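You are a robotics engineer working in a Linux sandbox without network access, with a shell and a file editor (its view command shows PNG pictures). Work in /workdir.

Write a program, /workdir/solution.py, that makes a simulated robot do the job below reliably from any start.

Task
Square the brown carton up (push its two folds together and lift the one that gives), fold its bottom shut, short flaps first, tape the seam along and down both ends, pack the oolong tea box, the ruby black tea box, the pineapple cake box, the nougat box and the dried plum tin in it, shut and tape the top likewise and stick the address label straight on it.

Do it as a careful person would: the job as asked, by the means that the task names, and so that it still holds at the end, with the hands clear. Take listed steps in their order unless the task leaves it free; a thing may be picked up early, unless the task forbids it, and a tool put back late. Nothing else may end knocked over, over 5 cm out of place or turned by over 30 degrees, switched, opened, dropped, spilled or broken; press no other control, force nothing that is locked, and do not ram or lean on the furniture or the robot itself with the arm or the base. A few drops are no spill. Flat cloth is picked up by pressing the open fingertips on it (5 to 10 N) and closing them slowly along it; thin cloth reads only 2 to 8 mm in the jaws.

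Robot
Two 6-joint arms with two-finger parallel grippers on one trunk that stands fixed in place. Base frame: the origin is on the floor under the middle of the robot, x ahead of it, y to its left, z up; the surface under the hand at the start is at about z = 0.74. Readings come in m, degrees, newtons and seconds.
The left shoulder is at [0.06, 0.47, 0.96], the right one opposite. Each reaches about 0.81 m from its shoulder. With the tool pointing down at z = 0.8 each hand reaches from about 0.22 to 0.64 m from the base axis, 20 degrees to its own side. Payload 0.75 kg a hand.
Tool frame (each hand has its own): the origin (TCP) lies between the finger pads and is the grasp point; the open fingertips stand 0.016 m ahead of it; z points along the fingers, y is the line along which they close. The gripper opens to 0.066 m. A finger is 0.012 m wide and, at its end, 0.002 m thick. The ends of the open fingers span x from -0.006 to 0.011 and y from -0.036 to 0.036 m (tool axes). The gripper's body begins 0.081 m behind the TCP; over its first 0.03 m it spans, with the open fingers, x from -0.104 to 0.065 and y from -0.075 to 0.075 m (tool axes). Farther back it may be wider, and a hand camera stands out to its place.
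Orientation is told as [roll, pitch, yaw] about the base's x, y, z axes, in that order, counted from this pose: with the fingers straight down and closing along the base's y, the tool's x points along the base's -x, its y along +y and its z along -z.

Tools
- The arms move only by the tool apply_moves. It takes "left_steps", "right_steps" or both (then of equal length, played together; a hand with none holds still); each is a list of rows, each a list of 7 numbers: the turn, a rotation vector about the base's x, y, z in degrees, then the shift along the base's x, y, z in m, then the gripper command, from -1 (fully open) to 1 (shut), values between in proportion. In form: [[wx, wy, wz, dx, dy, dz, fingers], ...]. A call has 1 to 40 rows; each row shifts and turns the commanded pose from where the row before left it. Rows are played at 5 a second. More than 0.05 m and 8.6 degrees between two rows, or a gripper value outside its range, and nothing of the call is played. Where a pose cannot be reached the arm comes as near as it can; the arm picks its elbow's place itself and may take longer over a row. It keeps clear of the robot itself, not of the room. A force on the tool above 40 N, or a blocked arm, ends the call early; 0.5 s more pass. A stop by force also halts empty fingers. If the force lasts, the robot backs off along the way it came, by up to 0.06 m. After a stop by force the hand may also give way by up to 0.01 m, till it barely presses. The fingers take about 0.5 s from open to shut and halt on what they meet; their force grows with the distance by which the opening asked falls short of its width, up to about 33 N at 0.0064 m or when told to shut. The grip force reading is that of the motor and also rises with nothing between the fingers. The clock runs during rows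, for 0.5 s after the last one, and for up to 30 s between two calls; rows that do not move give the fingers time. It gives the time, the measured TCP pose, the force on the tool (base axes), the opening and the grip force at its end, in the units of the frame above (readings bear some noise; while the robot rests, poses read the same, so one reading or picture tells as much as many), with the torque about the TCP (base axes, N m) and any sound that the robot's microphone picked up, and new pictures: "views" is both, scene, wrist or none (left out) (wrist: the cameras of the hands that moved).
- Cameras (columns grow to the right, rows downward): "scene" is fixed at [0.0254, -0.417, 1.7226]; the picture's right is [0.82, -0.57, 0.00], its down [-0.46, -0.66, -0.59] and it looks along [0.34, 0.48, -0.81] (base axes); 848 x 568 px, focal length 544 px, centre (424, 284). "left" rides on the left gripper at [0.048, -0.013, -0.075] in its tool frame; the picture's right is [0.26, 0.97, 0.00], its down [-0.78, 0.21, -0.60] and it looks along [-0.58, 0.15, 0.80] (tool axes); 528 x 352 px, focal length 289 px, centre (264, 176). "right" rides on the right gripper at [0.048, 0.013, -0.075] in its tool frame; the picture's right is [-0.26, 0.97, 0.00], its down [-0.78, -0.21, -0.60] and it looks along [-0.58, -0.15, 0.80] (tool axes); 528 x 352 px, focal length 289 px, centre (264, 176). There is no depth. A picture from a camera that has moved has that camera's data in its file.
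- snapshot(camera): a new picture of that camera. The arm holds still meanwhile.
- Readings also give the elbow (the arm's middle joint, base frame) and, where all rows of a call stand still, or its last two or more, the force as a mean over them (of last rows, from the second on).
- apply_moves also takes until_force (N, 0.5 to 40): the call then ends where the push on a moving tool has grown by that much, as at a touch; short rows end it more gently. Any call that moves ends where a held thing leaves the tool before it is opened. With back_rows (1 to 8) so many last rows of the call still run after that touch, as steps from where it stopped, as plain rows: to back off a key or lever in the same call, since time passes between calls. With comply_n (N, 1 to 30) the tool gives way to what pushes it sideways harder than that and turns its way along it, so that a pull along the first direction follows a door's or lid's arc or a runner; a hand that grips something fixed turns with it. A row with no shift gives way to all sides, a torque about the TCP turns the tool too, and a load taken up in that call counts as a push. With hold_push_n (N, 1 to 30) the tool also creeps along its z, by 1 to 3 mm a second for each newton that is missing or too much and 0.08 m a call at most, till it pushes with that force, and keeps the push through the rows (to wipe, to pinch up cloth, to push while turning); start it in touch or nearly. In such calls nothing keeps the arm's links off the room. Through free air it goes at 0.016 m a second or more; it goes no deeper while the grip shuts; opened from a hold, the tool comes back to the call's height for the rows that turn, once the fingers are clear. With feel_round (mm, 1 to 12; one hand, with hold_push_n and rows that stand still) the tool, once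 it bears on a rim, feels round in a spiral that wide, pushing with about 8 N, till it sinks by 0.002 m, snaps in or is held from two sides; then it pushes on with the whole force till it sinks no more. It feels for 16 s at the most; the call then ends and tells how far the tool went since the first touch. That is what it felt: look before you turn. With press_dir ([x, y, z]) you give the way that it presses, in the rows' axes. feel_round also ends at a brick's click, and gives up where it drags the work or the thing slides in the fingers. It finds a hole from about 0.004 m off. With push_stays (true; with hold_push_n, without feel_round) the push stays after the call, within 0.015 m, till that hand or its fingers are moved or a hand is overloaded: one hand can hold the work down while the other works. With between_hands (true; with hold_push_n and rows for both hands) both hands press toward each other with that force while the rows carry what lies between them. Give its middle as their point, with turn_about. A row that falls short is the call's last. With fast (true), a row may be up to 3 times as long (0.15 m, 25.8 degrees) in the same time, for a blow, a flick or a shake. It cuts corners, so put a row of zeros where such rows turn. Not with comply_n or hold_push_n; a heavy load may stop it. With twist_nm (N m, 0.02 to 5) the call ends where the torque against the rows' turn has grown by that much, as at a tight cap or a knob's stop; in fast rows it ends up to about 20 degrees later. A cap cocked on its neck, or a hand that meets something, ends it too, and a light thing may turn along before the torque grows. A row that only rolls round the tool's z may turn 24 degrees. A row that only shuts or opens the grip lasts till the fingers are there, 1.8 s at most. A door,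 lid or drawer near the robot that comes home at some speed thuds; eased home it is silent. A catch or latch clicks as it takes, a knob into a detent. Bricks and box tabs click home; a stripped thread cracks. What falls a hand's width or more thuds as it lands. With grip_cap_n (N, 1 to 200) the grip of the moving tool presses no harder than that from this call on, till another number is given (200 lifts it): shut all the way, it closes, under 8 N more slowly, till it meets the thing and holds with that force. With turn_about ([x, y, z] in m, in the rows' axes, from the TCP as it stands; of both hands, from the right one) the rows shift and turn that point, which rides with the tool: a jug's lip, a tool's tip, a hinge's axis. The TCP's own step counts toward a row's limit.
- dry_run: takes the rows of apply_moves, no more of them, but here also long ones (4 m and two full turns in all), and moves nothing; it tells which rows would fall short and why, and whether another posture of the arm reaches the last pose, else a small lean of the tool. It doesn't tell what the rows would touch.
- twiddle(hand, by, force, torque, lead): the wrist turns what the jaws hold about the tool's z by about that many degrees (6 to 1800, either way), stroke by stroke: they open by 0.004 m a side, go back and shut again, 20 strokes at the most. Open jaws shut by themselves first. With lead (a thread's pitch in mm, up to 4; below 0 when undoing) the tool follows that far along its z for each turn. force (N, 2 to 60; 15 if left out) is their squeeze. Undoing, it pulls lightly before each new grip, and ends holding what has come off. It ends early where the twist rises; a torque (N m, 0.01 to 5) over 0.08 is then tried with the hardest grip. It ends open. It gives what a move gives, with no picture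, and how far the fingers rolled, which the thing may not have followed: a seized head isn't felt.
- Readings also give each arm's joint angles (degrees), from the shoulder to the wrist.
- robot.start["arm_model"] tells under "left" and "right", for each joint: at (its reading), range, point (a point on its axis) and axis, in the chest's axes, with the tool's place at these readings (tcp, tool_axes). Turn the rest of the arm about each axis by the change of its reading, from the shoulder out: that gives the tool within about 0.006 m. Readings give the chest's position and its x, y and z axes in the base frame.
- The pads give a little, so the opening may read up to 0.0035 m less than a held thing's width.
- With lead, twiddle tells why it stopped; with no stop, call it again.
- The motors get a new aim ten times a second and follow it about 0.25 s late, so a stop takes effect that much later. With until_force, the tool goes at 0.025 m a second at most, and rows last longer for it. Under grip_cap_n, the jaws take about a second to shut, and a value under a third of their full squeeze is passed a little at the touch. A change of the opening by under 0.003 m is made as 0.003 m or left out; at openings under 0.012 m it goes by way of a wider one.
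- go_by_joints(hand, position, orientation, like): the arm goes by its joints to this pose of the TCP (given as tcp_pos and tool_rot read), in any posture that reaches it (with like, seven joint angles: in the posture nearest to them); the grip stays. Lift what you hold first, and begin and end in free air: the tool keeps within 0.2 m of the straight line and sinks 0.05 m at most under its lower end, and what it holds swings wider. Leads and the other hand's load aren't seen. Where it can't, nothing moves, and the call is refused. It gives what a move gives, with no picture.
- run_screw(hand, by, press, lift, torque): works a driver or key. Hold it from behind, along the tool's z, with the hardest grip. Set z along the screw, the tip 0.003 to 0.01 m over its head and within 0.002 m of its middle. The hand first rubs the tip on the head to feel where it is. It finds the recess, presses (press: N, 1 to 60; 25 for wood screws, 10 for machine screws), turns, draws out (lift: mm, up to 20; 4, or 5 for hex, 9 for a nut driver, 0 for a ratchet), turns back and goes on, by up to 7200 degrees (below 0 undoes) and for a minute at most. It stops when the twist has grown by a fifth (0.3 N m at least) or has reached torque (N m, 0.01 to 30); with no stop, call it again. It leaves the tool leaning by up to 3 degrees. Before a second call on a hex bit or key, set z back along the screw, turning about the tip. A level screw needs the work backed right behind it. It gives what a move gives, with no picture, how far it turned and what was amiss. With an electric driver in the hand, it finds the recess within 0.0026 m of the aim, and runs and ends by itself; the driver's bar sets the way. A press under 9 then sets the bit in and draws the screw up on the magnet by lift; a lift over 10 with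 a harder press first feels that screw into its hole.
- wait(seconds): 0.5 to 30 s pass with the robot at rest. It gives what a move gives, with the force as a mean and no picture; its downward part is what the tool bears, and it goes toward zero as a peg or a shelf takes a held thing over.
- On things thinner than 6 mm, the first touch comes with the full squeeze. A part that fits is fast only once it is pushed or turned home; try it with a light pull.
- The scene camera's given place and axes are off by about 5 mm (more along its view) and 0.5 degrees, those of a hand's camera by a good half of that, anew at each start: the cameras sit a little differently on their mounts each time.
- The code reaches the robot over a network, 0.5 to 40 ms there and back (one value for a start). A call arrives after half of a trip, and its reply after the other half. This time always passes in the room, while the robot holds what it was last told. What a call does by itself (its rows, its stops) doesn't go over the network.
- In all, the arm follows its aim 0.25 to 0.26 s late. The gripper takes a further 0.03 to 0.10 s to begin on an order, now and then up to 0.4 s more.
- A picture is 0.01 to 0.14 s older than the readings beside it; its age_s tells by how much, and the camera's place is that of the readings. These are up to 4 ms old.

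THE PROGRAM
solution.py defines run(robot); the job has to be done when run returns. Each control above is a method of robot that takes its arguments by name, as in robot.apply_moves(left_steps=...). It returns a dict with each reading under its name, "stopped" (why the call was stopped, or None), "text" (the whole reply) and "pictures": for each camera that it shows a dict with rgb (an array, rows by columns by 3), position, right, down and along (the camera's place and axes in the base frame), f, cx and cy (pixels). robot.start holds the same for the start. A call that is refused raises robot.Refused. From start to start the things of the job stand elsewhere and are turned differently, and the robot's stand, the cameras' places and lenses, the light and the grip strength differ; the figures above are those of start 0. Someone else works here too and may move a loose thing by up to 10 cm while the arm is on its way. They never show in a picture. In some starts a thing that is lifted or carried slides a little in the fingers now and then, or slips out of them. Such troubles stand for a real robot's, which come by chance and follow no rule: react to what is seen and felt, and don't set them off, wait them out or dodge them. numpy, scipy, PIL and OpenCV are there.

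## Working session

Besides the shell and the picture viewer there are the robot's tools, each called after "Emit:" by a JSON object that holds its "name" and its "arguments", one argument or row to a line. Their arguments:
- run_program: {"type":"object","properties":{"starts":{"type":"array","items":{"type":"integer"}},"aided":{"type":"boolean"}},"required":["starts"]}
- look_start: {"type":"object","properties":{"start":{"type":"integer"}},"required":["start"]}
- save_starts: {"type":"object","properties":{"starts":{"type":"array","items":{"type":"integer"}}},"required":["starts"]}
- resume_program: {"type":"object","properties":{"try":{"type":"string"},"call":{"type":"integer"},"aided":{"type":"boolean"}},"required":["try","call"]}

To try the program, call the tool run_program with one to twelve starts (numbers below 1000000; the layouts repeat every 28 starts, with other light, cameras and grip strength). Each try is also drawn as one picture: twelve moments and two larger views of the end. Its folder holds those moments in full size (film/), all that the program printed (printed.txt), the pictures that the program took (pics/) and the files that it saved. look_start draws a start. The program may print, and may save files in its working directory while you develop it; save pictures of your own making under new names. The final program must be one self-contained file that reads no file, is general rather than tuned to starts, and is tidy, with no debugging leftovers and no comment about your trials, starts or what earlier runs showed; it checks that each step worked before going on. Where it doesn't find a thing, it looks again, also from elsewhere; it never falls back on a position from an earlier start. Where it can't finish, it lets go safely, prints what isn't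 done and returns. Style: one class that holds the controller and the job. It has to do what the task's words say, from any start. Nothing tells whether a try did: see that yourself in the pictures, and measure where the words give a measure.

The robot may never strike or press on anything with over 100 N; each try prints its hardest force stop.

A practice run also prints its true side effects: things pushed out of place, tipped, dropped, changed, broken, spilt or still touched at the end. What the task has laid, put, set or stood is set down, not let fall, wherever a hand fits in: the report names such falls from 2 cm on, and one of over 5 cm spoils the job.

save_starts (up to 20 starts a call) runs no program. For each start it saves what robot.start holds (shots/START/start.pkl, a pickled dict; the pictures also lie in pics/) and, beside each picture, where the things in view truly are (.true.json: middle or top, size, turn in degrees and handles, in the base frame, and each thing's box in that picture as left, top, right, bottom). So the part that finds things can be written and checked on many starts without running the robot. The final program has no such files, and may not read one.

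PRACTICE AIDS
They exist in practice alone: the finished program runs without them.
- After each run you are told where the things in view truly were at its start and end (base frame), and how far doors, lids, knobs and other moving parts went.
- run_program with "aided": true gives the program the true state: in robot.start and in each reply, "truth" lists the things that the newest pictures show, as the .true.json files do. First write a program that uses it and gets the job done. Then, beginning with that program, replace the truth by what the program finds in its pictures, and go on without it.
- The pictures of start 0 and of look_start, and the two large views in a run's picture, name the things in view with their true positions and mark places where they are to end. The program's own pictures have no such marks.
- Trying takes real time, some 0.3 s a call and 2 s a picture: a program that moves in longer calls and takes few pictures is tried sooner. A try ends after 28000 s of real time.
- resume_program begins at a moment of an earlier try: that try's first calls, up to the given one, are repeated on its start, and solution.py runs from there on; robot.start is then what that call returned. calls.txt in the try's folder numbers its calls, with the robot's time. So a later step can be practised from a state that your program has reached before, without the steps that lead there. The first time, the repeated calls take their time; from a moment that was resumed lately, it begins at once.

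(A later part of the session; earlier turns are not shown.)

```bash
cd /workdir && ls && cat build.sh && wc -l src/*.py && cat src/a_head.py
```

```text
build.sh
crop.py
dev
last.sh
mont.py
pics
runs
shots
show.sh
solution.py
src
start0
v
#!/bin/bash
cd /workdir; cat $(ls src/*.py | sort) > dev/built.py
  256 src/a_head.py
   97 src/b_vision.py
  215 src/b_wfit.py
  280 src/c_ctl.py
  188 src/d_square.py
  291 src/e_fold.py
  225 src/f_pack.py
   56 src/g_work.py
 1608 total
"""Erects a flat carton, tapes its bottom, packs it, tapes its top and labels it."""
import contextlib
import functools
import itertools
import re

import cv2
import numpy as np
from scipy import sparse
from scipy.optimize import least_squares
from scipy.spatial.transform import Rotation

HANDS = ("left", "right")
SIDE = {"left": 1, "right": -1}
X, Y, Z = np.eye(3)
TABLE = 0.74

# Arm: link lengths, joint ranges, and the lag of its soft joints (degrees).
UPPER_ARM = np.array([0.06, 0.0, 0.3])
FOREARM = 0.3
HAND = 0.1998
STRETCH = 0.597
LOW = np.array([-175.0, -104, 2, -175, -105, -175])
HIGH = np.array([175.0, 70, 178, 175, 126, 175])
FRICTION = np.array([0.22, 0.43, 0.50, 0.32, 0.25, 0.27])
FRICTION_PER_NM = np.array([0, 0.085, 0, 0, 0, 0])
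SAG_PER_NM = np.array([0, 0.17, 0.09, 0.53, 0.47, 0])
YIELD_PER_NM = np.array([0.36, 0.36, 0.36, 0.8, 0.8, 0.8])
OPEN = 0.066

# Postures of the left arm (mirrored for the right one) that show each joint's error to its camera.
SURVEY = np.array([(15, -30, 145, -105, 45, -95), (-50, 5, 60, -20, 85, -70), (25, 15, 115, -75, 110, -5),
                   (-55, -35, 145, 35, 25, -30), (20, 5, 140, -90, 105, 40), (-55, 5, 65, 30, 105, 55),
                   (25, 10, 110, -60, 90, 85), (-55, 0, 50, 30, 85, 145), (-50, -40, 140, 95, 45, 40),
                   (-45, 15, 55, -10, 80, -80)], float)
# How far the cameras' mounts (left, right, scene: degrees, m) and the joints' zeros (degrees) may be off.
SPREAD = np.r_[np.repeat([0.25, 0.003, 0.25, 0.003, 0.5, 0.006], 3), [1.2, 0.4, 0.5, 2.5, 1.5, 1.8] * 2]
REST = np.array([-5, -25, 115, 0, 90, -5], float)
MIRROR = np.array([-1, 1, 1, -1, 1, -1])

# Carton: half its inner length and width, its card, and the heights of its walls and flaps.
HALF_LENGTH, HALF_WIDTH, CARD, WALL, FLAP, LEG = 0.11, 0.075, 0.0035, 0.101, 0.075, 0.0755
FLAT = 2.0
END = HALF_LENGTH + CARD

# Tape gun, in its own frame: where its handle is held, and its nose on the table. Its roller's radius.
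GRIP, NOSE, ROLLER = np.array([-0.2246, 0.0323, 0]), np.array([0.008, 0, -0.029]), 0.012
# How far it can tilt between the jaws (degrees), and how deep the roller is aimed into the card beyond that.
PLAY, PRESS = 6.5, 0.016
# Where the roller is aimed to press on the carton's shut face (height), and on its ends (distance from its middle).
DECK, SIDING = ROLLER - PRESS, END + ROLLER - 0.011
# How far the laden wrist lets the roller stray sideways, per degree of the gun's slope.
FLEX = 0.0003

# The colour of the table, by which each camera is balanced.
TABLE_COLOUR = np.array([163, 190, 167])
# Ranges of hue, saturation and brightness.
COLOURS = {"card": (20, 43, 0.24, 0.7, 0.14, 1), "red": (-12, 13, 0.4, 1, 0.14, 1), "pink": (-50, 6, 0.14, 0.38, 0.35, 1),
           "green": (75, 175, 0.2, 1, 0.2, 0.56), "yellow": (35, 62, 0.55, 1, 0.25, 1), "blue": (200, 245, 0.25, 1, 0.2, 1),
           "scarlet": (-12, 13, 0.28, 1, 0.14, 1), "maroon": (-14, 12, 0.4, 1, 0.04, 1), "amber": (17, 38, 0.6, 1, 0.25, 1),
           "white": (0, 360, 0, 0.09, 0.58, 1), "table": (80, 185, 0.085, 0.28, 0.4, 1)}
# The goods: colour, length, width, height, and place in the carton.
GOODS = {"oolong tea box": ("green", (0.09, 0.052, 0.038), (0.043, -0.056)),
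         "ruby black tea box": ("red", (0.09, 0.052, 0.038), (0.043, 0.054)),
         "pineapple cake box": ("yellow", (0.068, 0.052, 0.034), (-0.042, -0.07)),
         "nougat box": ("pink", (0.068, 0.052, 0.034), (-0.042, 0.006)),
         "dried plum tin": ("blue", (0.055, 0.055, 0.038), (-0.04, 0.075))}
# The height of the board that they stand on, and how far above that they are carried.
BOARD, CARRY = TABLE + 0.007, 0.18


class Trouble(Exception):
    """A step did not work out."""


class Doubt(Trouble):
    """A step's result is not confirmed, but the job can go on without it."""


def vec(*values):
    return np.array(values, float)


def unit(v):
    v = np.asarray(v, float)
    return v / np.linalg.norm(v, axis=-1, keepdims=True)


def sin(degrees):
    return np.sin(np.radians(degrees))


def cos(degrees):
    return np.cos(np.radians(degrees))


def wrap(degrees, period=360):
    return (degrees + period / 2) % period - period / 2


def pose(position=(0, 0, 0), axes=None):
    T = np.eye(4)
    T[:3, 3] = position
    if axes is not None:
        T[:3, :3] = axes
    return T


def shift(x=0.0, y=0.0, z=0.0):
    return pose((x, y, z))


def turn(axis, degrees):
    x, y, z = axis
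    K = np.array([[0, -z, y], [z, 0, -x], [-y, x, 0]])
    return pose(axes=np.eye(3) + sin(degrees) * K + (1 - cos(degrees)) * K @ K)


def turn_about(point, axis, degrees):
    return pose(point) @ turn(axis, degrees) @ pose(-np.asarray(point))


def inverse(T):
    return pose(-T[:3, :3].T @ T[:3, 3], T[:3, :3].T)


def apply(T, points):
    return np.asarray(points, float) @ T[:3, :3].T + T[:3, 3]


def yaw_of(T):
    return np.degrees(np.arctan2(T[1, 0], T[0, 0]))


def difference(A, B):
    """Turn (rotation vector, degrees) and shift that lead from pose A to pose B."""
    rotation = Rotation.from_matrix(B[:3, :3] @ A[:3, :3].T).as_rotvec(degrees=True)
    return np.r_[rotation, B[:3, 3] - A[:3, 3]]


def advanced(A, step):
    return pose(A[:3, 3] + step[3:], Rotation.from_rotvec(step[:3], degrees=True).as_matrix() @ A[:3, :3])


def tool(point, along, camera, depth=0.0):
    """Hand pose with the fingers pointing `along`, the camera's side toward `camera`,
    and the point `depth` ahead of the TCP at `point`."""
    z = unit(along)
    y = unit(np.cross(z, camera))
    return pose(np.asarray(point) - depth * z, np.column_stack([np.cross(y, z), y, z]))


def tip(point, along, camera, press=None):
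    """Hand pose with the fingers' end at `point`, or with its leading edge there when moving along `press`."""
    T = tool(point, along, camera, 0.016) @ shift(x=-0.0025)
    return T if press is None else pose(-0.0085 * abs(T[:3, 0] @ press) * press) @ T


def bearing(azimuth, pitch):
    """The direction at this azimuth, pitched down."""
    return vec(cos(azimuth) * cos(pitch), sin(azimuth) * cos(pitch), -sin(pitch))


DOWN = tool((0, 0, 0), -Z, -X)


def links(hand, q):
    """TCP pose, and each joint's axis and a point on it."""
    shoulder = shift(0.06, 0.47 * SIDE[hand], 0.96) @ turn(Z, q[0])
    elbow = shoulder @ turn(Y, q[1]) @ pose(UPPER_ARM) @ turn(Y, q[2])
    wrist = elbow @ shift(z=FOREARM) @ turn(Z, q[3])
    tcp = wrist @ turn(Y, q[4]) @ turn(Z, q[5]) @ shift(z=HAND)
    axes = np.array([Z, shoulder[:3, 1], shoulder[:3, 1], elbow[:3, 2], wrist[:3, 1], tcp[:3, 2]])
    return tcp, axes, np.array([T[:3, 3] for T in (shoulder, shoulder, elbow, wrist, wrist, wrist)])


def forward(hand, q):
    return links(hand, q)[0]


def mirrored(hand, q):
    """The hand's joint angles that match these of the left one."""
    return q if hand == "left" else q * MIRROR


def postures(hand, T):
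    """The two wrist postures for a TCP pose, and how much nearer it is than full stretch."""
    w = T[:3, 3] - HAND * T[:3, 2] - (0.06, 0.47 * SIDE[hand], 0.96)
    upper = np.linalg.norm(UPPER_ARM)
    crank = np.degrees(np.arctan2(UPPER_ARM[0], UPPER_ARM[2]))
    bend = np.degrees(np.arccos(np.clip((w @ w - upper ** 2 - FOREARM ** 2) / (2 * upper * FOREARM), -1, 1)))
    lift = np.degrees(np.arctan2(np.hypot(w[0], w[1]), w[2])
                      - np.arctan2(FOREARM * sin(bend), upper + FOREARM * cos(bend)))
    arm = [np.degrees(np.arctan2(w[1], w[0])), lift - crank, bend + crank]
    M = inverse(turn(Z, arm[0]) @ turn(Y, lift + bend)) @ T
    a, b, c = np.degrees([np.arctan2(M[1, 2], M[0, 2]), np.arccos(np.clip(M[2, 2], -1, 1)),
                          np.arctan2(M[2, 1], -M[2, 0])])
    return [vec(*arm, a, b, c), vec(*arm, wrap(a + 180), -b, wrap(c + 180))], STRETCH - np.linalg.norm(w)


def follow(hand, q, path):
    """Joint angles along closely spaced poses, and the least room that the joints keep (degrees)."""
    angles, room = [], 90.0
    for T in path:
        options, slack = postures(hand, T)
        q = min((q + wrap(o - q) for o in options), key=lambda o: np.abs(o - q).sum())
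        room = min(room, (q - LOW).min(), (HIGH - q).min(), slack * 1000)
        angles.append(q)
    return angles, room


def subdivide(start, goals, step=0.02, angle=5.0):
    path = []
    for goal in goals:
        d = difference(start, goal)
        n = int(max(np.linalg.norm(d[:3]) / angle, np.linalg.norm(d[3:]) / step)) + 1
        path += [advanced(start, d * k / n) for k in range(1, n + 1)]
        start = goal
    return path


def over_ledge(T):
    """How far (mm) the hand and its wrist keep from the ledge that carries the arms."""
    ends, wrist = apply(T, [(0, 0.075, -0.088), (0, -0.075, -0.088)])[:, ::2], apply(T, -HAND * Z)[::2]
    return 1000 * min((ends - (0.19, 0.832)).max(1).min(), np.linalg.norm(np.maximum(wrist - (0.14, 0.8), 0)) - 0.072)


def room_along(hand, q, path):
    """The least room along a path from the angles q. A straight wrist and the ledge count as limits, too."""
    path = subdivide(forward(hand, q), path)
    angles, room = follow(hand, q, path)
    return min(room, np.abs(np.array(angles)[:, 4]).min() - 6, *map(over_ledge, path))


def best_posture(hand, path):
    """The posture at the path's first pose that keeps the most room along the path, and that room."""
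    return max(((q, room_along(hand, q, path)) for q in postures(hand, path[0])[0]), key=lambda pair: pair[1])


def easiest(hand, options, path_for, q=None):
    """The first of the options whose path leaves the arm ample room, or else the one that leaves the most.
    The arm starts from the angles q, or else in the posture that suits the path."""
    def room(path):
        return best_posture(hand, path)[1] if q is None else room_along(hand, q, path)

    return max(options, key=lambda option: min(room(path_for(option)), 12))


def gravity_torques(hand, q):
    tcp, axes, points = links(hand, q)
    masses = [(1, (points[1] + points[2]) / 2, 0.8), (2, (points[2] + points[3]) / 2, 0.8),
              (4, apply(tcp, (0, 0, -0.16)), 0.4), (5, apply(tcp, (-0.012, 0, -0.105)), 0.6)]
    return sum((np.cross(at - points, -9.8 * kg * Z) * axes).sum(1) * (np.arange(6) <= last)
               for last, at, kg in masses)
```

```bash
cd /workdir && cat src/c_ctl.py
```

```text
class Job:
    """The controller and the job. Poses are true ones; the joints' zero errors are taken out here."""

    def __init__(self, robot):
        self.robot = robot
        self.reading = robot.start
        self.zero = {hand: np.zeros(6) for hand in HANDS}
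        self.trim = {hand: np.zeros(6) for hand in HANDS}
        self.heading = {hand: np.zeros(6) for hand in HANDS}
        self.opening = {hand: OPEN for hand in HANDS}
        self.sent = {hand: self.read_pose(hand) for hand in HANDS}
        self.plan = {hand: self.joints(hand) for hand in HANDS}
        self.mount, self.gains, self.heard = {}, {}, []
        self.load, self.label_place = dict.fromkeys(HANDS), None
        self.legs = self.bent = self.tacked = self.gun_used = False

    # ------------------------------------------------------------------ motion

    def call(self, name, **arguments):
        try:
            reply = getattr(self.robot, name)(**arguments)
        except self.robot.Refused as refusal:
            raise Trouble(str(refusal)) from refusal
        if "time_s" in reply:
            self.reading = reply
            self.heard += re.findall(r"\w+", "".join(re.findall(r"heard:(.*)", reply["text"])))
        return reply

    @staticmethod
    def joint_signs(hand):
        return MIRROR if hand == "left" else np.ones(6)

    def read_pose(self, hand):
        rotation = Rotation.from_euler("xyz", self.reading[hand + "_tool_rot"], degrees=True)
        return pose(self.reading[hand + "_tcp_pos"], rotation.as_matrix() @ DOWN[:3, :3])

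    def joints(self, hand):
        rough = np.delete(self.reading[hand + "_joint angles"], 2) * self.joint_signs(hand)
        fine = follow(hand, rough, [self.read_pose(hand)])[0][0]
        return (fine if np.abs(fine - rough).max() < 1 else rough) + self.zero[hand]

    def where(self, hand):
        return forward(hand, self.joints(hand))

    def aim(self, hand):
        return forward(hand, self.plan[hand])

    def lag(self, hand):
        return self.where(hand)[:3, 3] - self.aim(hand)[:3, 3]

    def width(self, hand):
        return self.reading[hand + "_gripper_width"]

    def command(self, hand, q, previous):
        """The pose to ask for so that the soft, rubbing joints come to rest at the angles q."""
        moving = np.abs(q - previous) > 0.01
        self.heading[hand] = np.where(moving, np.sign(q - previous), self.heading[hand])
        torque = gravity_torques(hand, q)
        lead = self.heading[hand] * (FRICTION + FRICTION_PER_NM * np.abs(torque)) - SAG_PER_NM * torque
        return forward(hand, q - self.zero[hand] + lead + self.trim[hand])

    def pressing(self, hand, T, force):
        """The pose to go to so that the fingers' end, held back at T, presses with this force."""
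        q = follow(hand, self.plan[hand], subdivide(self.aim(hand), [T]))[0][-1]
        _, axes, points = links(hand, q)
        return forward(hand, q + YIELD_PER_NM * (np.cross(axes, apply(T, 0.016 * Z) - points) @ force))

    def move(self, left=None, right=None, speed=0.12, spin=30.0, dwell=0, **options):
        """Takes the hands through their poses in step."""
        goals = {hand: [g] if isinstance(g, np.ndarray) else list(g)
                 for hand, g in zip(HANDS, (left, right)) if g is not None}
        paths = {hand: [self.aim(hand)] for hand in goals}
        for leg in range(max(map(len, goals.values()))):
            starts = {hand: path[-1] for hand, path in paths.items()}
            steps = {hand: difference(starts[hand], g[min(leg, len(g) - 1)]) for hand, g in goals.items()}
            seconds = max(max(np.linalg.norm(s[:3]) / spin, np.linalg.norm(s[3:]) / speed) for s in steps.values())
            n = int(5 * seconds) + 1
            for hand, path in paths.items():
                path += [advanced(starts[hand], steps[hand] * k / n) for k in range(1, n + 1)]
        angles = {}
        for hand, path in paths.items():
            angles[hand], room = follow(hand, self.plan[hand], path[1:])
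            if room < -3:
                raise Trouble(f"the {hand} hand cannot reach")
            angles[hand] += angles[hand][-1:] * dwell
        self.play(angles, **options)

    def play(self, angles, **options):
        """Plays joint angles as rows, splitting what is too long for one row."""
        marks = {hand: [(self.sent[hand], self.plan[hand])] for hand in angles}
        for row in zip(*angles.values()):
            row = {hand: (marks[hand][-1][1], q) for hand, q in zip(angles, row)}
            for part in np.linspace(0, 1, 2 + int(max(np.abs(b - a).max() for a, b in row.values()) / 12))[1:]:
                ends = {hand: a + part * (b - a) for hand, (a, b) in row.items()}
                starts = {hand: marks[hand][-1] for hand in row}
                steps = {hand: difference(starts[hand][0], self.command(hand, q, starts[hand][1]))
                         for hand, q in ends.items()}
                n = 1 + int(max(max(np.linalg.norm(s[:3]) / 8.4, np.linalg.norm(s[3:]) / 0.049) for s in steps.values()))
                for hand, q in ends.items():
                    marks[hand] += [(advanced(starts[hand][0], steps[hand] * k / n), q) for k in range(1, n + 1)]
        for first in range(0, len(next(iter(marks.values()))) - 1, 40):
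            parts = {hand: m[first:first + 41] for hand, m in marks.items()}
            rows = {hand + "_steps": [[*difference(a[0], b[0]).tolist(), 1 - 2 * self.opening[hand] / OPEN]
                                      for a, b in zip(part, part[1:])] for hand, part in parts.items()}
            reply = self.call("apply_moves", **rows, **options)
            for hand, part in parts.items():
                self.sent[hand], self.plan[hand] = part[-1]
                if f"({hand} hand): the held thing left" in (reply["stopped"] or ""):
                    self.load[hand] = None
            astray = [hand for hand in parts if np.abs(self.joints(hand) - self.plan[hand]).max() > 40
                      or f"{hand} hand out of reach" in reply["text"] and np.linalg.norm(self.lag(hand)) > 0.03]
            if reply["stopped"] or astray:
                for hand in parts:
                    self.sent[hand], self.plan[hand] = self.read_pose(hand), self.joints(hand)
                raise Trouble(reply["stopped"] or f"the {astray[0]} hand is out of reach")

    def settle(self, *hands, at=(0, 0, 0), within=0.002):
        """Trims the commands until this point of hands in free air rests where it is meant to."""
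        for _ in range(3):
            off = [hand for hand in hands if np.linalg.norm(apply(self.where(hand), at) - apply(self.aim(hand), at)) > within]
            if not off:
                return
            for hand in off:
                error = np.clip(self.plan[hand] - self.joints(hand), -2, 2)
                lagging = (error * self.heading[hand] >= 0) | (np.abs(error) < 0.1)
                self.trim[hand] = self.trim[hand] + np.where(lagging, error, 0.5 * error)
                self.heading[hand] = np.where(lagging, self.heading[hand], np.sign(error))
            self.play({hand: [self.plan[hand]] for hand in off})

    def descend(self, hand, T, depth):
        """Lowers the open fingers to T, and makes sure on the way, at this much short of it, that nothing is in their way."""
        self.move(**{hand: T @ shift(z=-depth)}, speed=0.05)
        if self.lag(hand)[2] > 0.008:
            raise Trouble("the fingers came down on something")
        self.move(**{hand: T}, speed=0.05)

    def jaws(self, left=None, right=None, **options):
        openings = {hand: o for hand, o in zip(HANDS, (left, right)) if o is not None}
        self.opening.update(openings)
        self.play({hand: [self.plan[hand]] * 3 for hand in openings}, **options)

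    def swing(self, hand, q):
        """Goes by the joints to the angles q."""
        self.trim[hand] = np.zeros(6)
        goal = self.command(hand, q, self.plan[hand])
        euler = Rotation.from_matrix(goal[:3, :3] @ DOWN[:3, :3].T).as_euler("xyz", degrees=True)
        self.call("go_by_joints", hand=hand, position=goal[:3, 3].tolist(), orientation=euler.tolist(),
                  like=np.insert(q * self.joint_signs(hand), 2, 0).tolist())
        self.sent[hand], self.plan[hand] = goal, q

    def glide(self, left=None, right=None, **options):
        """Takes the arms evenly to these joint angles (the right arm's are given as the left one's mirror image)."""
        goals = {hand: mirrored(hand, q) for hand, q in zip(HANDS, (left, right)) if q is not None}
        n = 2 + int(max(np.abs(q - self.plan[hand]).max() for hand, q in goals.items()) / 8)
        self.play({hand: [*np.linspace(self.plan[hand], q, n)[1:], q, q] for hand, q in goals.items()}, **options)

    def travel(self, left=None, right=None):
        """Takes the hands through free air to their paths' first poses, in postures that suit the rest."""
        straight = {}
        for hand, path in zip(HANDS, (left, right)):
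            if path is not None:
                q, most = best_posture(hand, path)
                if room_along(hand, self.plan[hand], path) > min(6, most - 1):
                    straight[hand] = path[0]
                    continue
                try:
                    self.swing(hand, q)
                except Trouble:
                    self.swing(hand, mirrored(hand, REST))
                    self.swing(hand, q)
        if straight:
            self.move(**straight, speed=0.2, spin=38)

    def park(self, *hands):
        self.travel(**{hand: [forward(hand, mirrored(hand, REST))] for hand in hands})

    def withdraw(self, hands=HANDS):
        """Lets go of the carton, lifts the hands with what they carry, and takes up their commands anew."""
        for hand in hands:
            with contextlib.suppress(Trouble):
                if not self.load[hand] and self.opening[hand] == 0:
                    self.jaws(**{hand: min(self.width(hand) + 0.012, OPEN)})
        for hand in hands:
            T, q = self.aim(hand), self.plan[hand]
            back = T if self.load[hand] or T[2, 2] < -0.8 else T @ shift(z=-0.05)
            rise = max(0.02, (1.12 if self.load[hand] == "tape gun" else 1.02) - back[2, 3])
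            ways = [[start, shift(z=part * rise) @ start] for part in (1, 0.7, 0.4) for start in (back, T)]
            with contextlib.suppress(Trouble):
                self.move(**{hand: easiest(hand, ways, list, q)}, speed=0.08)
            with contextlib.suppress(Trouble):
                self.swing(hand, self.plan[hand] - (0, 3 + 130 * max(0, 1 - self.aim(hand)[2, 3]), 0, 0, 0, 0))

    # ------------------------------------------------------------------ seeing

    def view(self, camera):
        picture = self.call("snapshot", camera=camera)["pictures"][camera]
        if camera not in self.mount:
            carrier = self.read_pose(camera) if camera in HANDS else pose()
            self.mount[camera] = inverse(carrier) @ camera_pose(picture)
        view = dict(camera=camera, rgb=balanced(picture["rgb"], self.gains.get(camera, np.ones(3))), f=picture["f"],
                    pose=self.mount[camera], centre=vec(picture["cx"], picture["cy"]) - 0.5)
        if camera in HANDS:
            view.update(joints=self.joints(camera), pose=self.where(camera) @ self.mount[camera])
        return view

    def survey(self):
        self.glide(REST, REST)
        views = []
        for k in range(len(SURVEY)):
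            self.glide(SURVEY[k], SURVEY[k ^ 1])
            views += [self.view(hand) for hand in HANDS]
        self.glide(REST, REST)
        return views + [self.view("scene")]

    def calibrate(self, views):
        """Finds the joints' zero errors and the cameras' true places from pictures of the room."""
        def unpack(errors):
            parts = errors.reshape(5, 6)
            return (dict(zip(HANDS, parts[3:])),
                    {name: advanced(self.mount[name], e) for name, e in zip((*HANDS, "scene"), parts)})

        def cameras(errors):
            zero, mount = unpack(errors)
            return [forward(v["camera"], v["joints"] + zero[v["camera"]]) @ mount[v["camera"]]
                    if "joints" in v else mount["scene"] for v in views]

        errors, covariance = bundle(views, cameras, SPREAD)
        self.gains = {camera: balance([view for view in views if view["camera"] == camera]) for camera in self.mount}
        for view, T in zip(views, cameras(errors)):
            view.update(pose=T, rgb=balanced(view["rgb"], self.gains[view["camera"]]))
        self.zero, self.mount = unpack(errors)
        for hand in HANDS:
            self.plan[hand] = self.plan[hand] + self.zero[hand]

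    def watching(self, hand, target, distance, pitch, swerve=0):
        """A pose from which the hand's camera sees the target clear of the fingers."""
        azimuth = np.degrees(np.arctan2(target[1] - 0.47 * SIDE[hand], target[0] - 0.06)) + swerve
        along, right = bearing(azimuth, pitch - 10), bearing(azimuth + 90, 0)
        camera = pose(target - distance * bearing(azimuth, pitch), np.column_stack([right, np.cross(along, right), along]))
        return camera @ inverse(self.mount[hand])

    def looks(self, target, hands=HANDS, distance=0.45):
        """Yields more and more views of the target, from ever new places. The right hand keeps out of the scene's view."""
        views = []
        for pitch, swerve, more in ((54, 0, 0), (64, 25, -0.03), (48, -25, 0.03)):
            poses = {}
            for hand, back in itertools.product(hands, (2, 1, 0)):
                aside = swerve if hand == "left" else 25 - swerve
                path = [self.watching(hand, target, distance + more + 0.03 * back, pitch - 7 * back, aside)]
                if best_posture(hand, path)[1] > 3:
                    poses[hand] = path
            if poses:
                self.opening.update({hand: OPEN for hand in poses if not self.load[hand]})
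                self.travel(**poses)
                self.jaws(**{hand: self.opening[hand] for hand in poses})
            views = views + [self.view(camera) for camera in (*poses, "scene")]
            yield views

    def locate(self, name, looks, colours, shape, guess, spread, within=0.003, least=0.5):
        """Fits the shape to views, taking further ones until it fits well and its first values are certain."""
        for more, views in enumerate(looks):
            for widen in (1, 2.5, 5)[:2 + more]:
                values, share, doubt = max((fit(views, colours, shape, guess, widen * np.array(spread), search)
                                            for search in (False, True)), key=lambda found: found[1])
                if share > least and doubt[:2].max() < within:
                    return values
        raise Trouble(f"the {name} is not to be seen")

    def approach(self, place, hovering, see):
        """Hovers by a thing and looks again, until it lies where it was last seen. Returns its pose."""
        for _ in range(4):
            poses = hovering(place)
            self.move(**poses)
            self.settle(*poses)
            before, place = place, see([[self.view(camera) for camera in (*poses, "scene")]], place)
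            if np.linalg.norm(difference(before, place)[3:]) < 0.008:
                return place
            self.move(**{hand: shift(z=0.03) @ T for hand, T in poses.items()})
        raise Trouble("the thing does not stay where it is seen")
```

```bash
cd /workdir && cat src/d_square.py
```

```text
    # ------------------------------------------------------------------ the job: finding the things

    def get_ready(self):
        views = self.survey()
        self.calibrate(views)
        middle = vec(0.45, 0.05, TABLE)

        def again(target):
            return itertools.chain([views], self.looks(target))

        flat = carton(FLAT, [0] * 4, True)
        x, y, yaw = self.locate("carton", again(middle), ["card"], lambda p: moved(lying(*p, FLAT), flat),
                                (0.47, 0.1, 0), (0.12, 0.2, 25))
        self.edge = self.locate("table's edge", again(middle), ["table"],
                                lambda p: [block((p[0], 0.7), (y - 0.5, y + 0.4), (TABLE,))], [x - 0.2], [0.07], least=0.1)[0]
        self.gun_home = self.see_gun(again(vec(x, y - 0.37, TABLE)), placed(x + 0.15, y - 0.42, 0), 0.1)
        self.lane, self.stock, self.feeder = y - HALF_WIDTH, vec(x - 0.01, y + 0.26, BOARD), placed(x - 0.02, y - 0.54, 0, 0.815)
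        self.box, self.skew, self.lean = placed(x, y, yaw), FLAT, {}

    def see_lying_carton(self, looks=None, guess=None):
        guess = self.box if guess is None else guess
        x, y, yaw, self.skew = self.locate(
            "carton", looks or self.looks(apply(guess, (0, -0.06, TABLE + 0.03))), ["card"],
            lambda p: moved(lying(*p), carton(p[3], [0] * 4, True)),
            (*guess[:2, 3], yaw_of(guess), self.skew), (0.05, 0.05, 10, 2 if self.skew < 5 else 15))
        self.box = placed(x, y, yaw)
        return self.box

    def see_carton(self, looks=None, loose=12, skew=90):
        """Updates the standing carton's place, skew and upper flaps."""
        x, y = self.box[:2, 3]
        found = self.locate("carton", looks or self.looks(vec(x, y, self.top() - 0.02)), ["card"],
                            lambda p: moved(placed(*p[:3], TABLE), carton(p[3], p[4:], self.legs)),
                            (x, y, yaw_of(self.box), skew, *self.flaps), (0.025, 0.025, 8, loose / 2 if self.legs else 1, *[loose] * 4),
                            least=0.3 if min(self.flaps) < -20 else 0.45)
        self.box, self.skew, self.flaps = placed(*found[:3]), found[3], found[4:]

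    def see_gun(self, looks, guess, spread=0.05):
        def rest(x, y, yaw, error=0.0):
            return placed(x, y, yaw, TABLE + 0.029 + error) @ pose(-GRIP)

        found = self.locate("tape gun", looks, ["scarlet"], lambda p: gun(rest(*p), roll=False),
                            (*apply(guess, GRIP)[:2], yaw_of(guess), 0), (spread, spread, 20, 0.004), least=0.5)
        return rest(*found[:3])

    def top(self):
        """The height of the shut flaps' outer face."""
        return TABLE + WALL + (LEG + 0.002 if self.legs else 0.004)

    # ------------------------------------------------------------------ the job: squaring up

    def open_out(self):
        """Pushes the flat carton's folds together and lifts the right one until the walls stand."""
        low = vec(-0.02, HALF_LENGTH, TABLE + CARD)

        def finger(hand, point, lean):
            return self.box @ pose(point) @ turn(Y, -15) @ tip((0, 0, 0), bearing(-90 * SIDE[hand], 90 - lean), -X)

        def diagonal(angle):
            return vec(0, -2 * HALF_LENGTH - 2 * HALF_WIDTH * cos(angle), 2 * HALF_WIDTH * sin(angle))

        def pushing(angle, force, aside=0.0):
            push = self.box[:3, :3] @ unit(diagonal(angle)) * force
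            fold = low + (0, -np.interp(angle, (56, 66, 80), (0.006, 0.085, 0.1)), 0)
            rise, lean = np.interp(angle, (48, 56, 90), (-0.001, 0.008, 0.018)), np.interp(angle, (48, 98), (22, 52))
            left = finger("left", fold + (0, 0.002 + aside, rise), lean)
            right = finger("right", fold + diagonal(angle) - (0, 0.004 + aside, 0.005 + 0.005 * sin(angle)), 10)
            return dict(left=self.pressing("left", left, push * (1, 1, 0) - 3 * Z * (angle < 30)),
                        right=self.pressing("right", right, -push))

        def span():
            return np.linalg.norm(apply(self.where("left"), 0.016 * Z) - apply(self.where("right"), 0.016 * Z))

        def beside(height):
            return dict(left=finger("left", low + (0, 0.011, height), 10),
                        right=finger("right", low + diagonal(self.skew) + (0, -0.019, height - 0.003), 5))

        self.see_lying_carton()
        self.opening.update(left=0, right=0)
        self.travel(**{hand: [T, beside(0)[hand]] for hand, T in beside(0.12).items()})
        self.approach(self.box, lambda _: beside(0.03), self.see_lying_carton)
        self.move(**beside(0), speed=0.04)
        force = 19
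        self.move(**pushing(self.skew, 3), speed=0.04)
        self.move(**pushing(self.skew, force), speed=0.04)
        extra = span() - np.linalg.norm(diagonal(self.skew))
        for angle in (a for a in (14, 26, 38, 48, 56, 66, 78, 88, 98) if a > self.skew):
            for _ in range(3):
                self.move(**pushing(angle, force), speed=0.05)
                excess = span() - extra - np.linalg.norm(diagonal(angle))
                force = np.clip(force + 300 * excess, 5, 25 if angle < 50 else 18)
                if excess < 0.005:
                    break
            if excess > 0.015:
                break
        for back, part in ((88, 0.9), (78, 0.8), (66, 0.6), (56, 0.4), (48, 0.2), (38, 0)):
            if back < angle:
                self.move(**pushing(back, force * part), speed=0.07)
        self.move(**{hand: [T, shift(z=0.14) @ T] for hand, T in pushing(28, 0, 0.012).items()}, speed=0.08)
        self.box, self.skew = self.box @ shift(y=-0.02), 42
        self.see_lying_carton()
        if self.skew < 20:
            raise Trouble("the carton did not give")

    @staticmethod
    def pinching(hand, box, skew, lean):
        """The pose that pinches a long upper flap of the carton, whose foot has this pose."""
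        along = np.interp(lean, (28, 57), (0.058, 0.035)) - HALF_WIDTH * cos(skew)
        point = SIDE[hand] * vec(HALF_WIDTH * sin(skew) + CARD / 2, along, 0)
        return box @ tool(point + (LEG + WALL + FLAP - 0.024) * Z, bearing(-90 * SIDE[hand], 90 - lean), SIDE[hand] * Y)

    def stand_up(self):
        """Takes the opened carton by its back bottom flap and stands it on its top flaps."""
        skew, depth = self.skew, HALF_WIDTH * sin(self.skew) + CARD
        start = lying(*self.box[:2, 3], yaw_of(self.box), skew) @ shift(x=-depth)
        goal = placed(self.edge + 0.13, np.clip(0.02, self.lane - 0.06, self.lane + 0.02), 0, TABLE) @ shift(x=-depth)
        step = difference(start @ turn(Y, 90), shift(x=-0.03) @ goal)
        upright = turn_about(apply(goal, (2 * depth, 0, LEG + WALL)), Y, 12)

        def tipped(angle, lift, lean):
            part = max(0, angle - 20) / 70
            foot = shift(z=lift) @ advanced(start @ turn(Y, 90), step * part) @ turn(Y, angle - 90) @ shift(x=depth)
            return self.pinching("left", foot, skew, lean)

        def path(lean):
            stops = ((0, 0.032, 0.13, 35), (0, 0.032, 0.018, 35), (0, 0, 0.004, 33), (14, 0, 0, 24))
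            entering = [pose(tipped(angle, 0, lean)[:3, 3] + out * start[:3, 2] + up * Z, tipped(pitch, 0, lean)[:3, :3])
                        for angle, out, up, pitch in stops]
            standing = self.pinching("left", goal @ shift(depth, 0, 0.001), skew, lean)
            return [*entering, *(tipped(angle, 0.016 + angle / 9000, lean) for angle in range(24, 80, 11)),
                    *(shift(x, 0, z) @ upright @ standing for x, z in ((-0.03, 0.02), (-0.015, 0.005))), standing]

        self.lean["left"] = easiest("left", (28, 33, 38, 44, 52), path)
        way = path(self.lean["left"])
        self.opening["left"] = OPEN
        self.park("right")
        self.travel(left=way)
        self.move(left=shift(z=0.03) @ way[1])
        self.settle("left")
        self.move(left=way[1:4], speed=0.06)
        self.jaws(left=0)
        if not 0.0008 < self.width("left") < 0.012:
            raise Trouble("the fingers missed the carton's flap")
        self.move(left=way[4:], speed=0.08, spin=22)
        self.box, self.legs, self.flaps = placed(*goal[:2, 3], 0) @ shift(x=depth), True, np.zeros(4)
        self.see_carton(self.looks(apply(self.box, (self.top() - 0.02) * Z), ["right"]), skew=skew + 7)

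    def overbend(self, to, place):
        """Shears the standing carton past square, so that it springs back to square, and sets it at place."""
        def pins(hand, lean):
            skews = [*np.linspace(self.skew, to, 10), *np.linspace(to, 90, 5)[1:]]
            poses = [self.pinching(hand, shift(z=TABLE + 0.002) @ box, skew, lean)
                     for box, skew in [*zip(itertools.repeat(self.box), skews), (place, 90)]]
            return [shift(0, 0.06 * SIDE[hand], 0.075) @ poses[0], *poses, shift(z=0.08) @ poses[-1]]

        def through(part, **options):
            self.move(**{hand: pins(hand, self.lean[hand])[part] for hand in HANDS}, **options)

        free = [hand for hand in HANDS if self.opening[hand] > 0]
        for hand in free:
            self.lean[hand], self.opening[hand] = easiest(hand, (40, 46, 34, 52), lambda lean: pins(hand, lean)), 0.05
        self.travel(**{hand: pins(hand, self.lean[hand]) for hand in free})
        through(slice(1, 2), speed=0.08)
        self.jaws(left=0, right=0)
        if not all(0.0008 < self.width(hand) < 0.012 for hand in HANDS):
            raise Trouble("the fingers missed the carton's flaps")
        through(slice(2, 11), speed=0.07, dwell=10)
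        through(slice(11, 16), speed=0.07)
        self.settle(*HANDS, within=0.004)
        self.jaws(left=0.025, right=0.025)
        through(slice(16, 17), speed=0.1)
        self.box = place
        self.see_carton(loose=20)

    def square_up(self):
        """Overbends the carton, by as much as it sprang back before, until it stays square."""
        spring = 55
        for within in (3.5, 4.5, 6, 7):
            to = 90 + spring * np.sign(90 - self.skew)
            self.overbend(to, self.folding_place())
            if abs(self.skew - 90) < within:
                return
            spring = min(abs(to - self.skew), 74)
        raise Trouble("the carton does not stay square")

    def folding_place(self):
        return placed(max(0.385, self.edge + 0.1), np.clip(0.04, self.lane - 0.07, self.lane + 0.08), 0)
```

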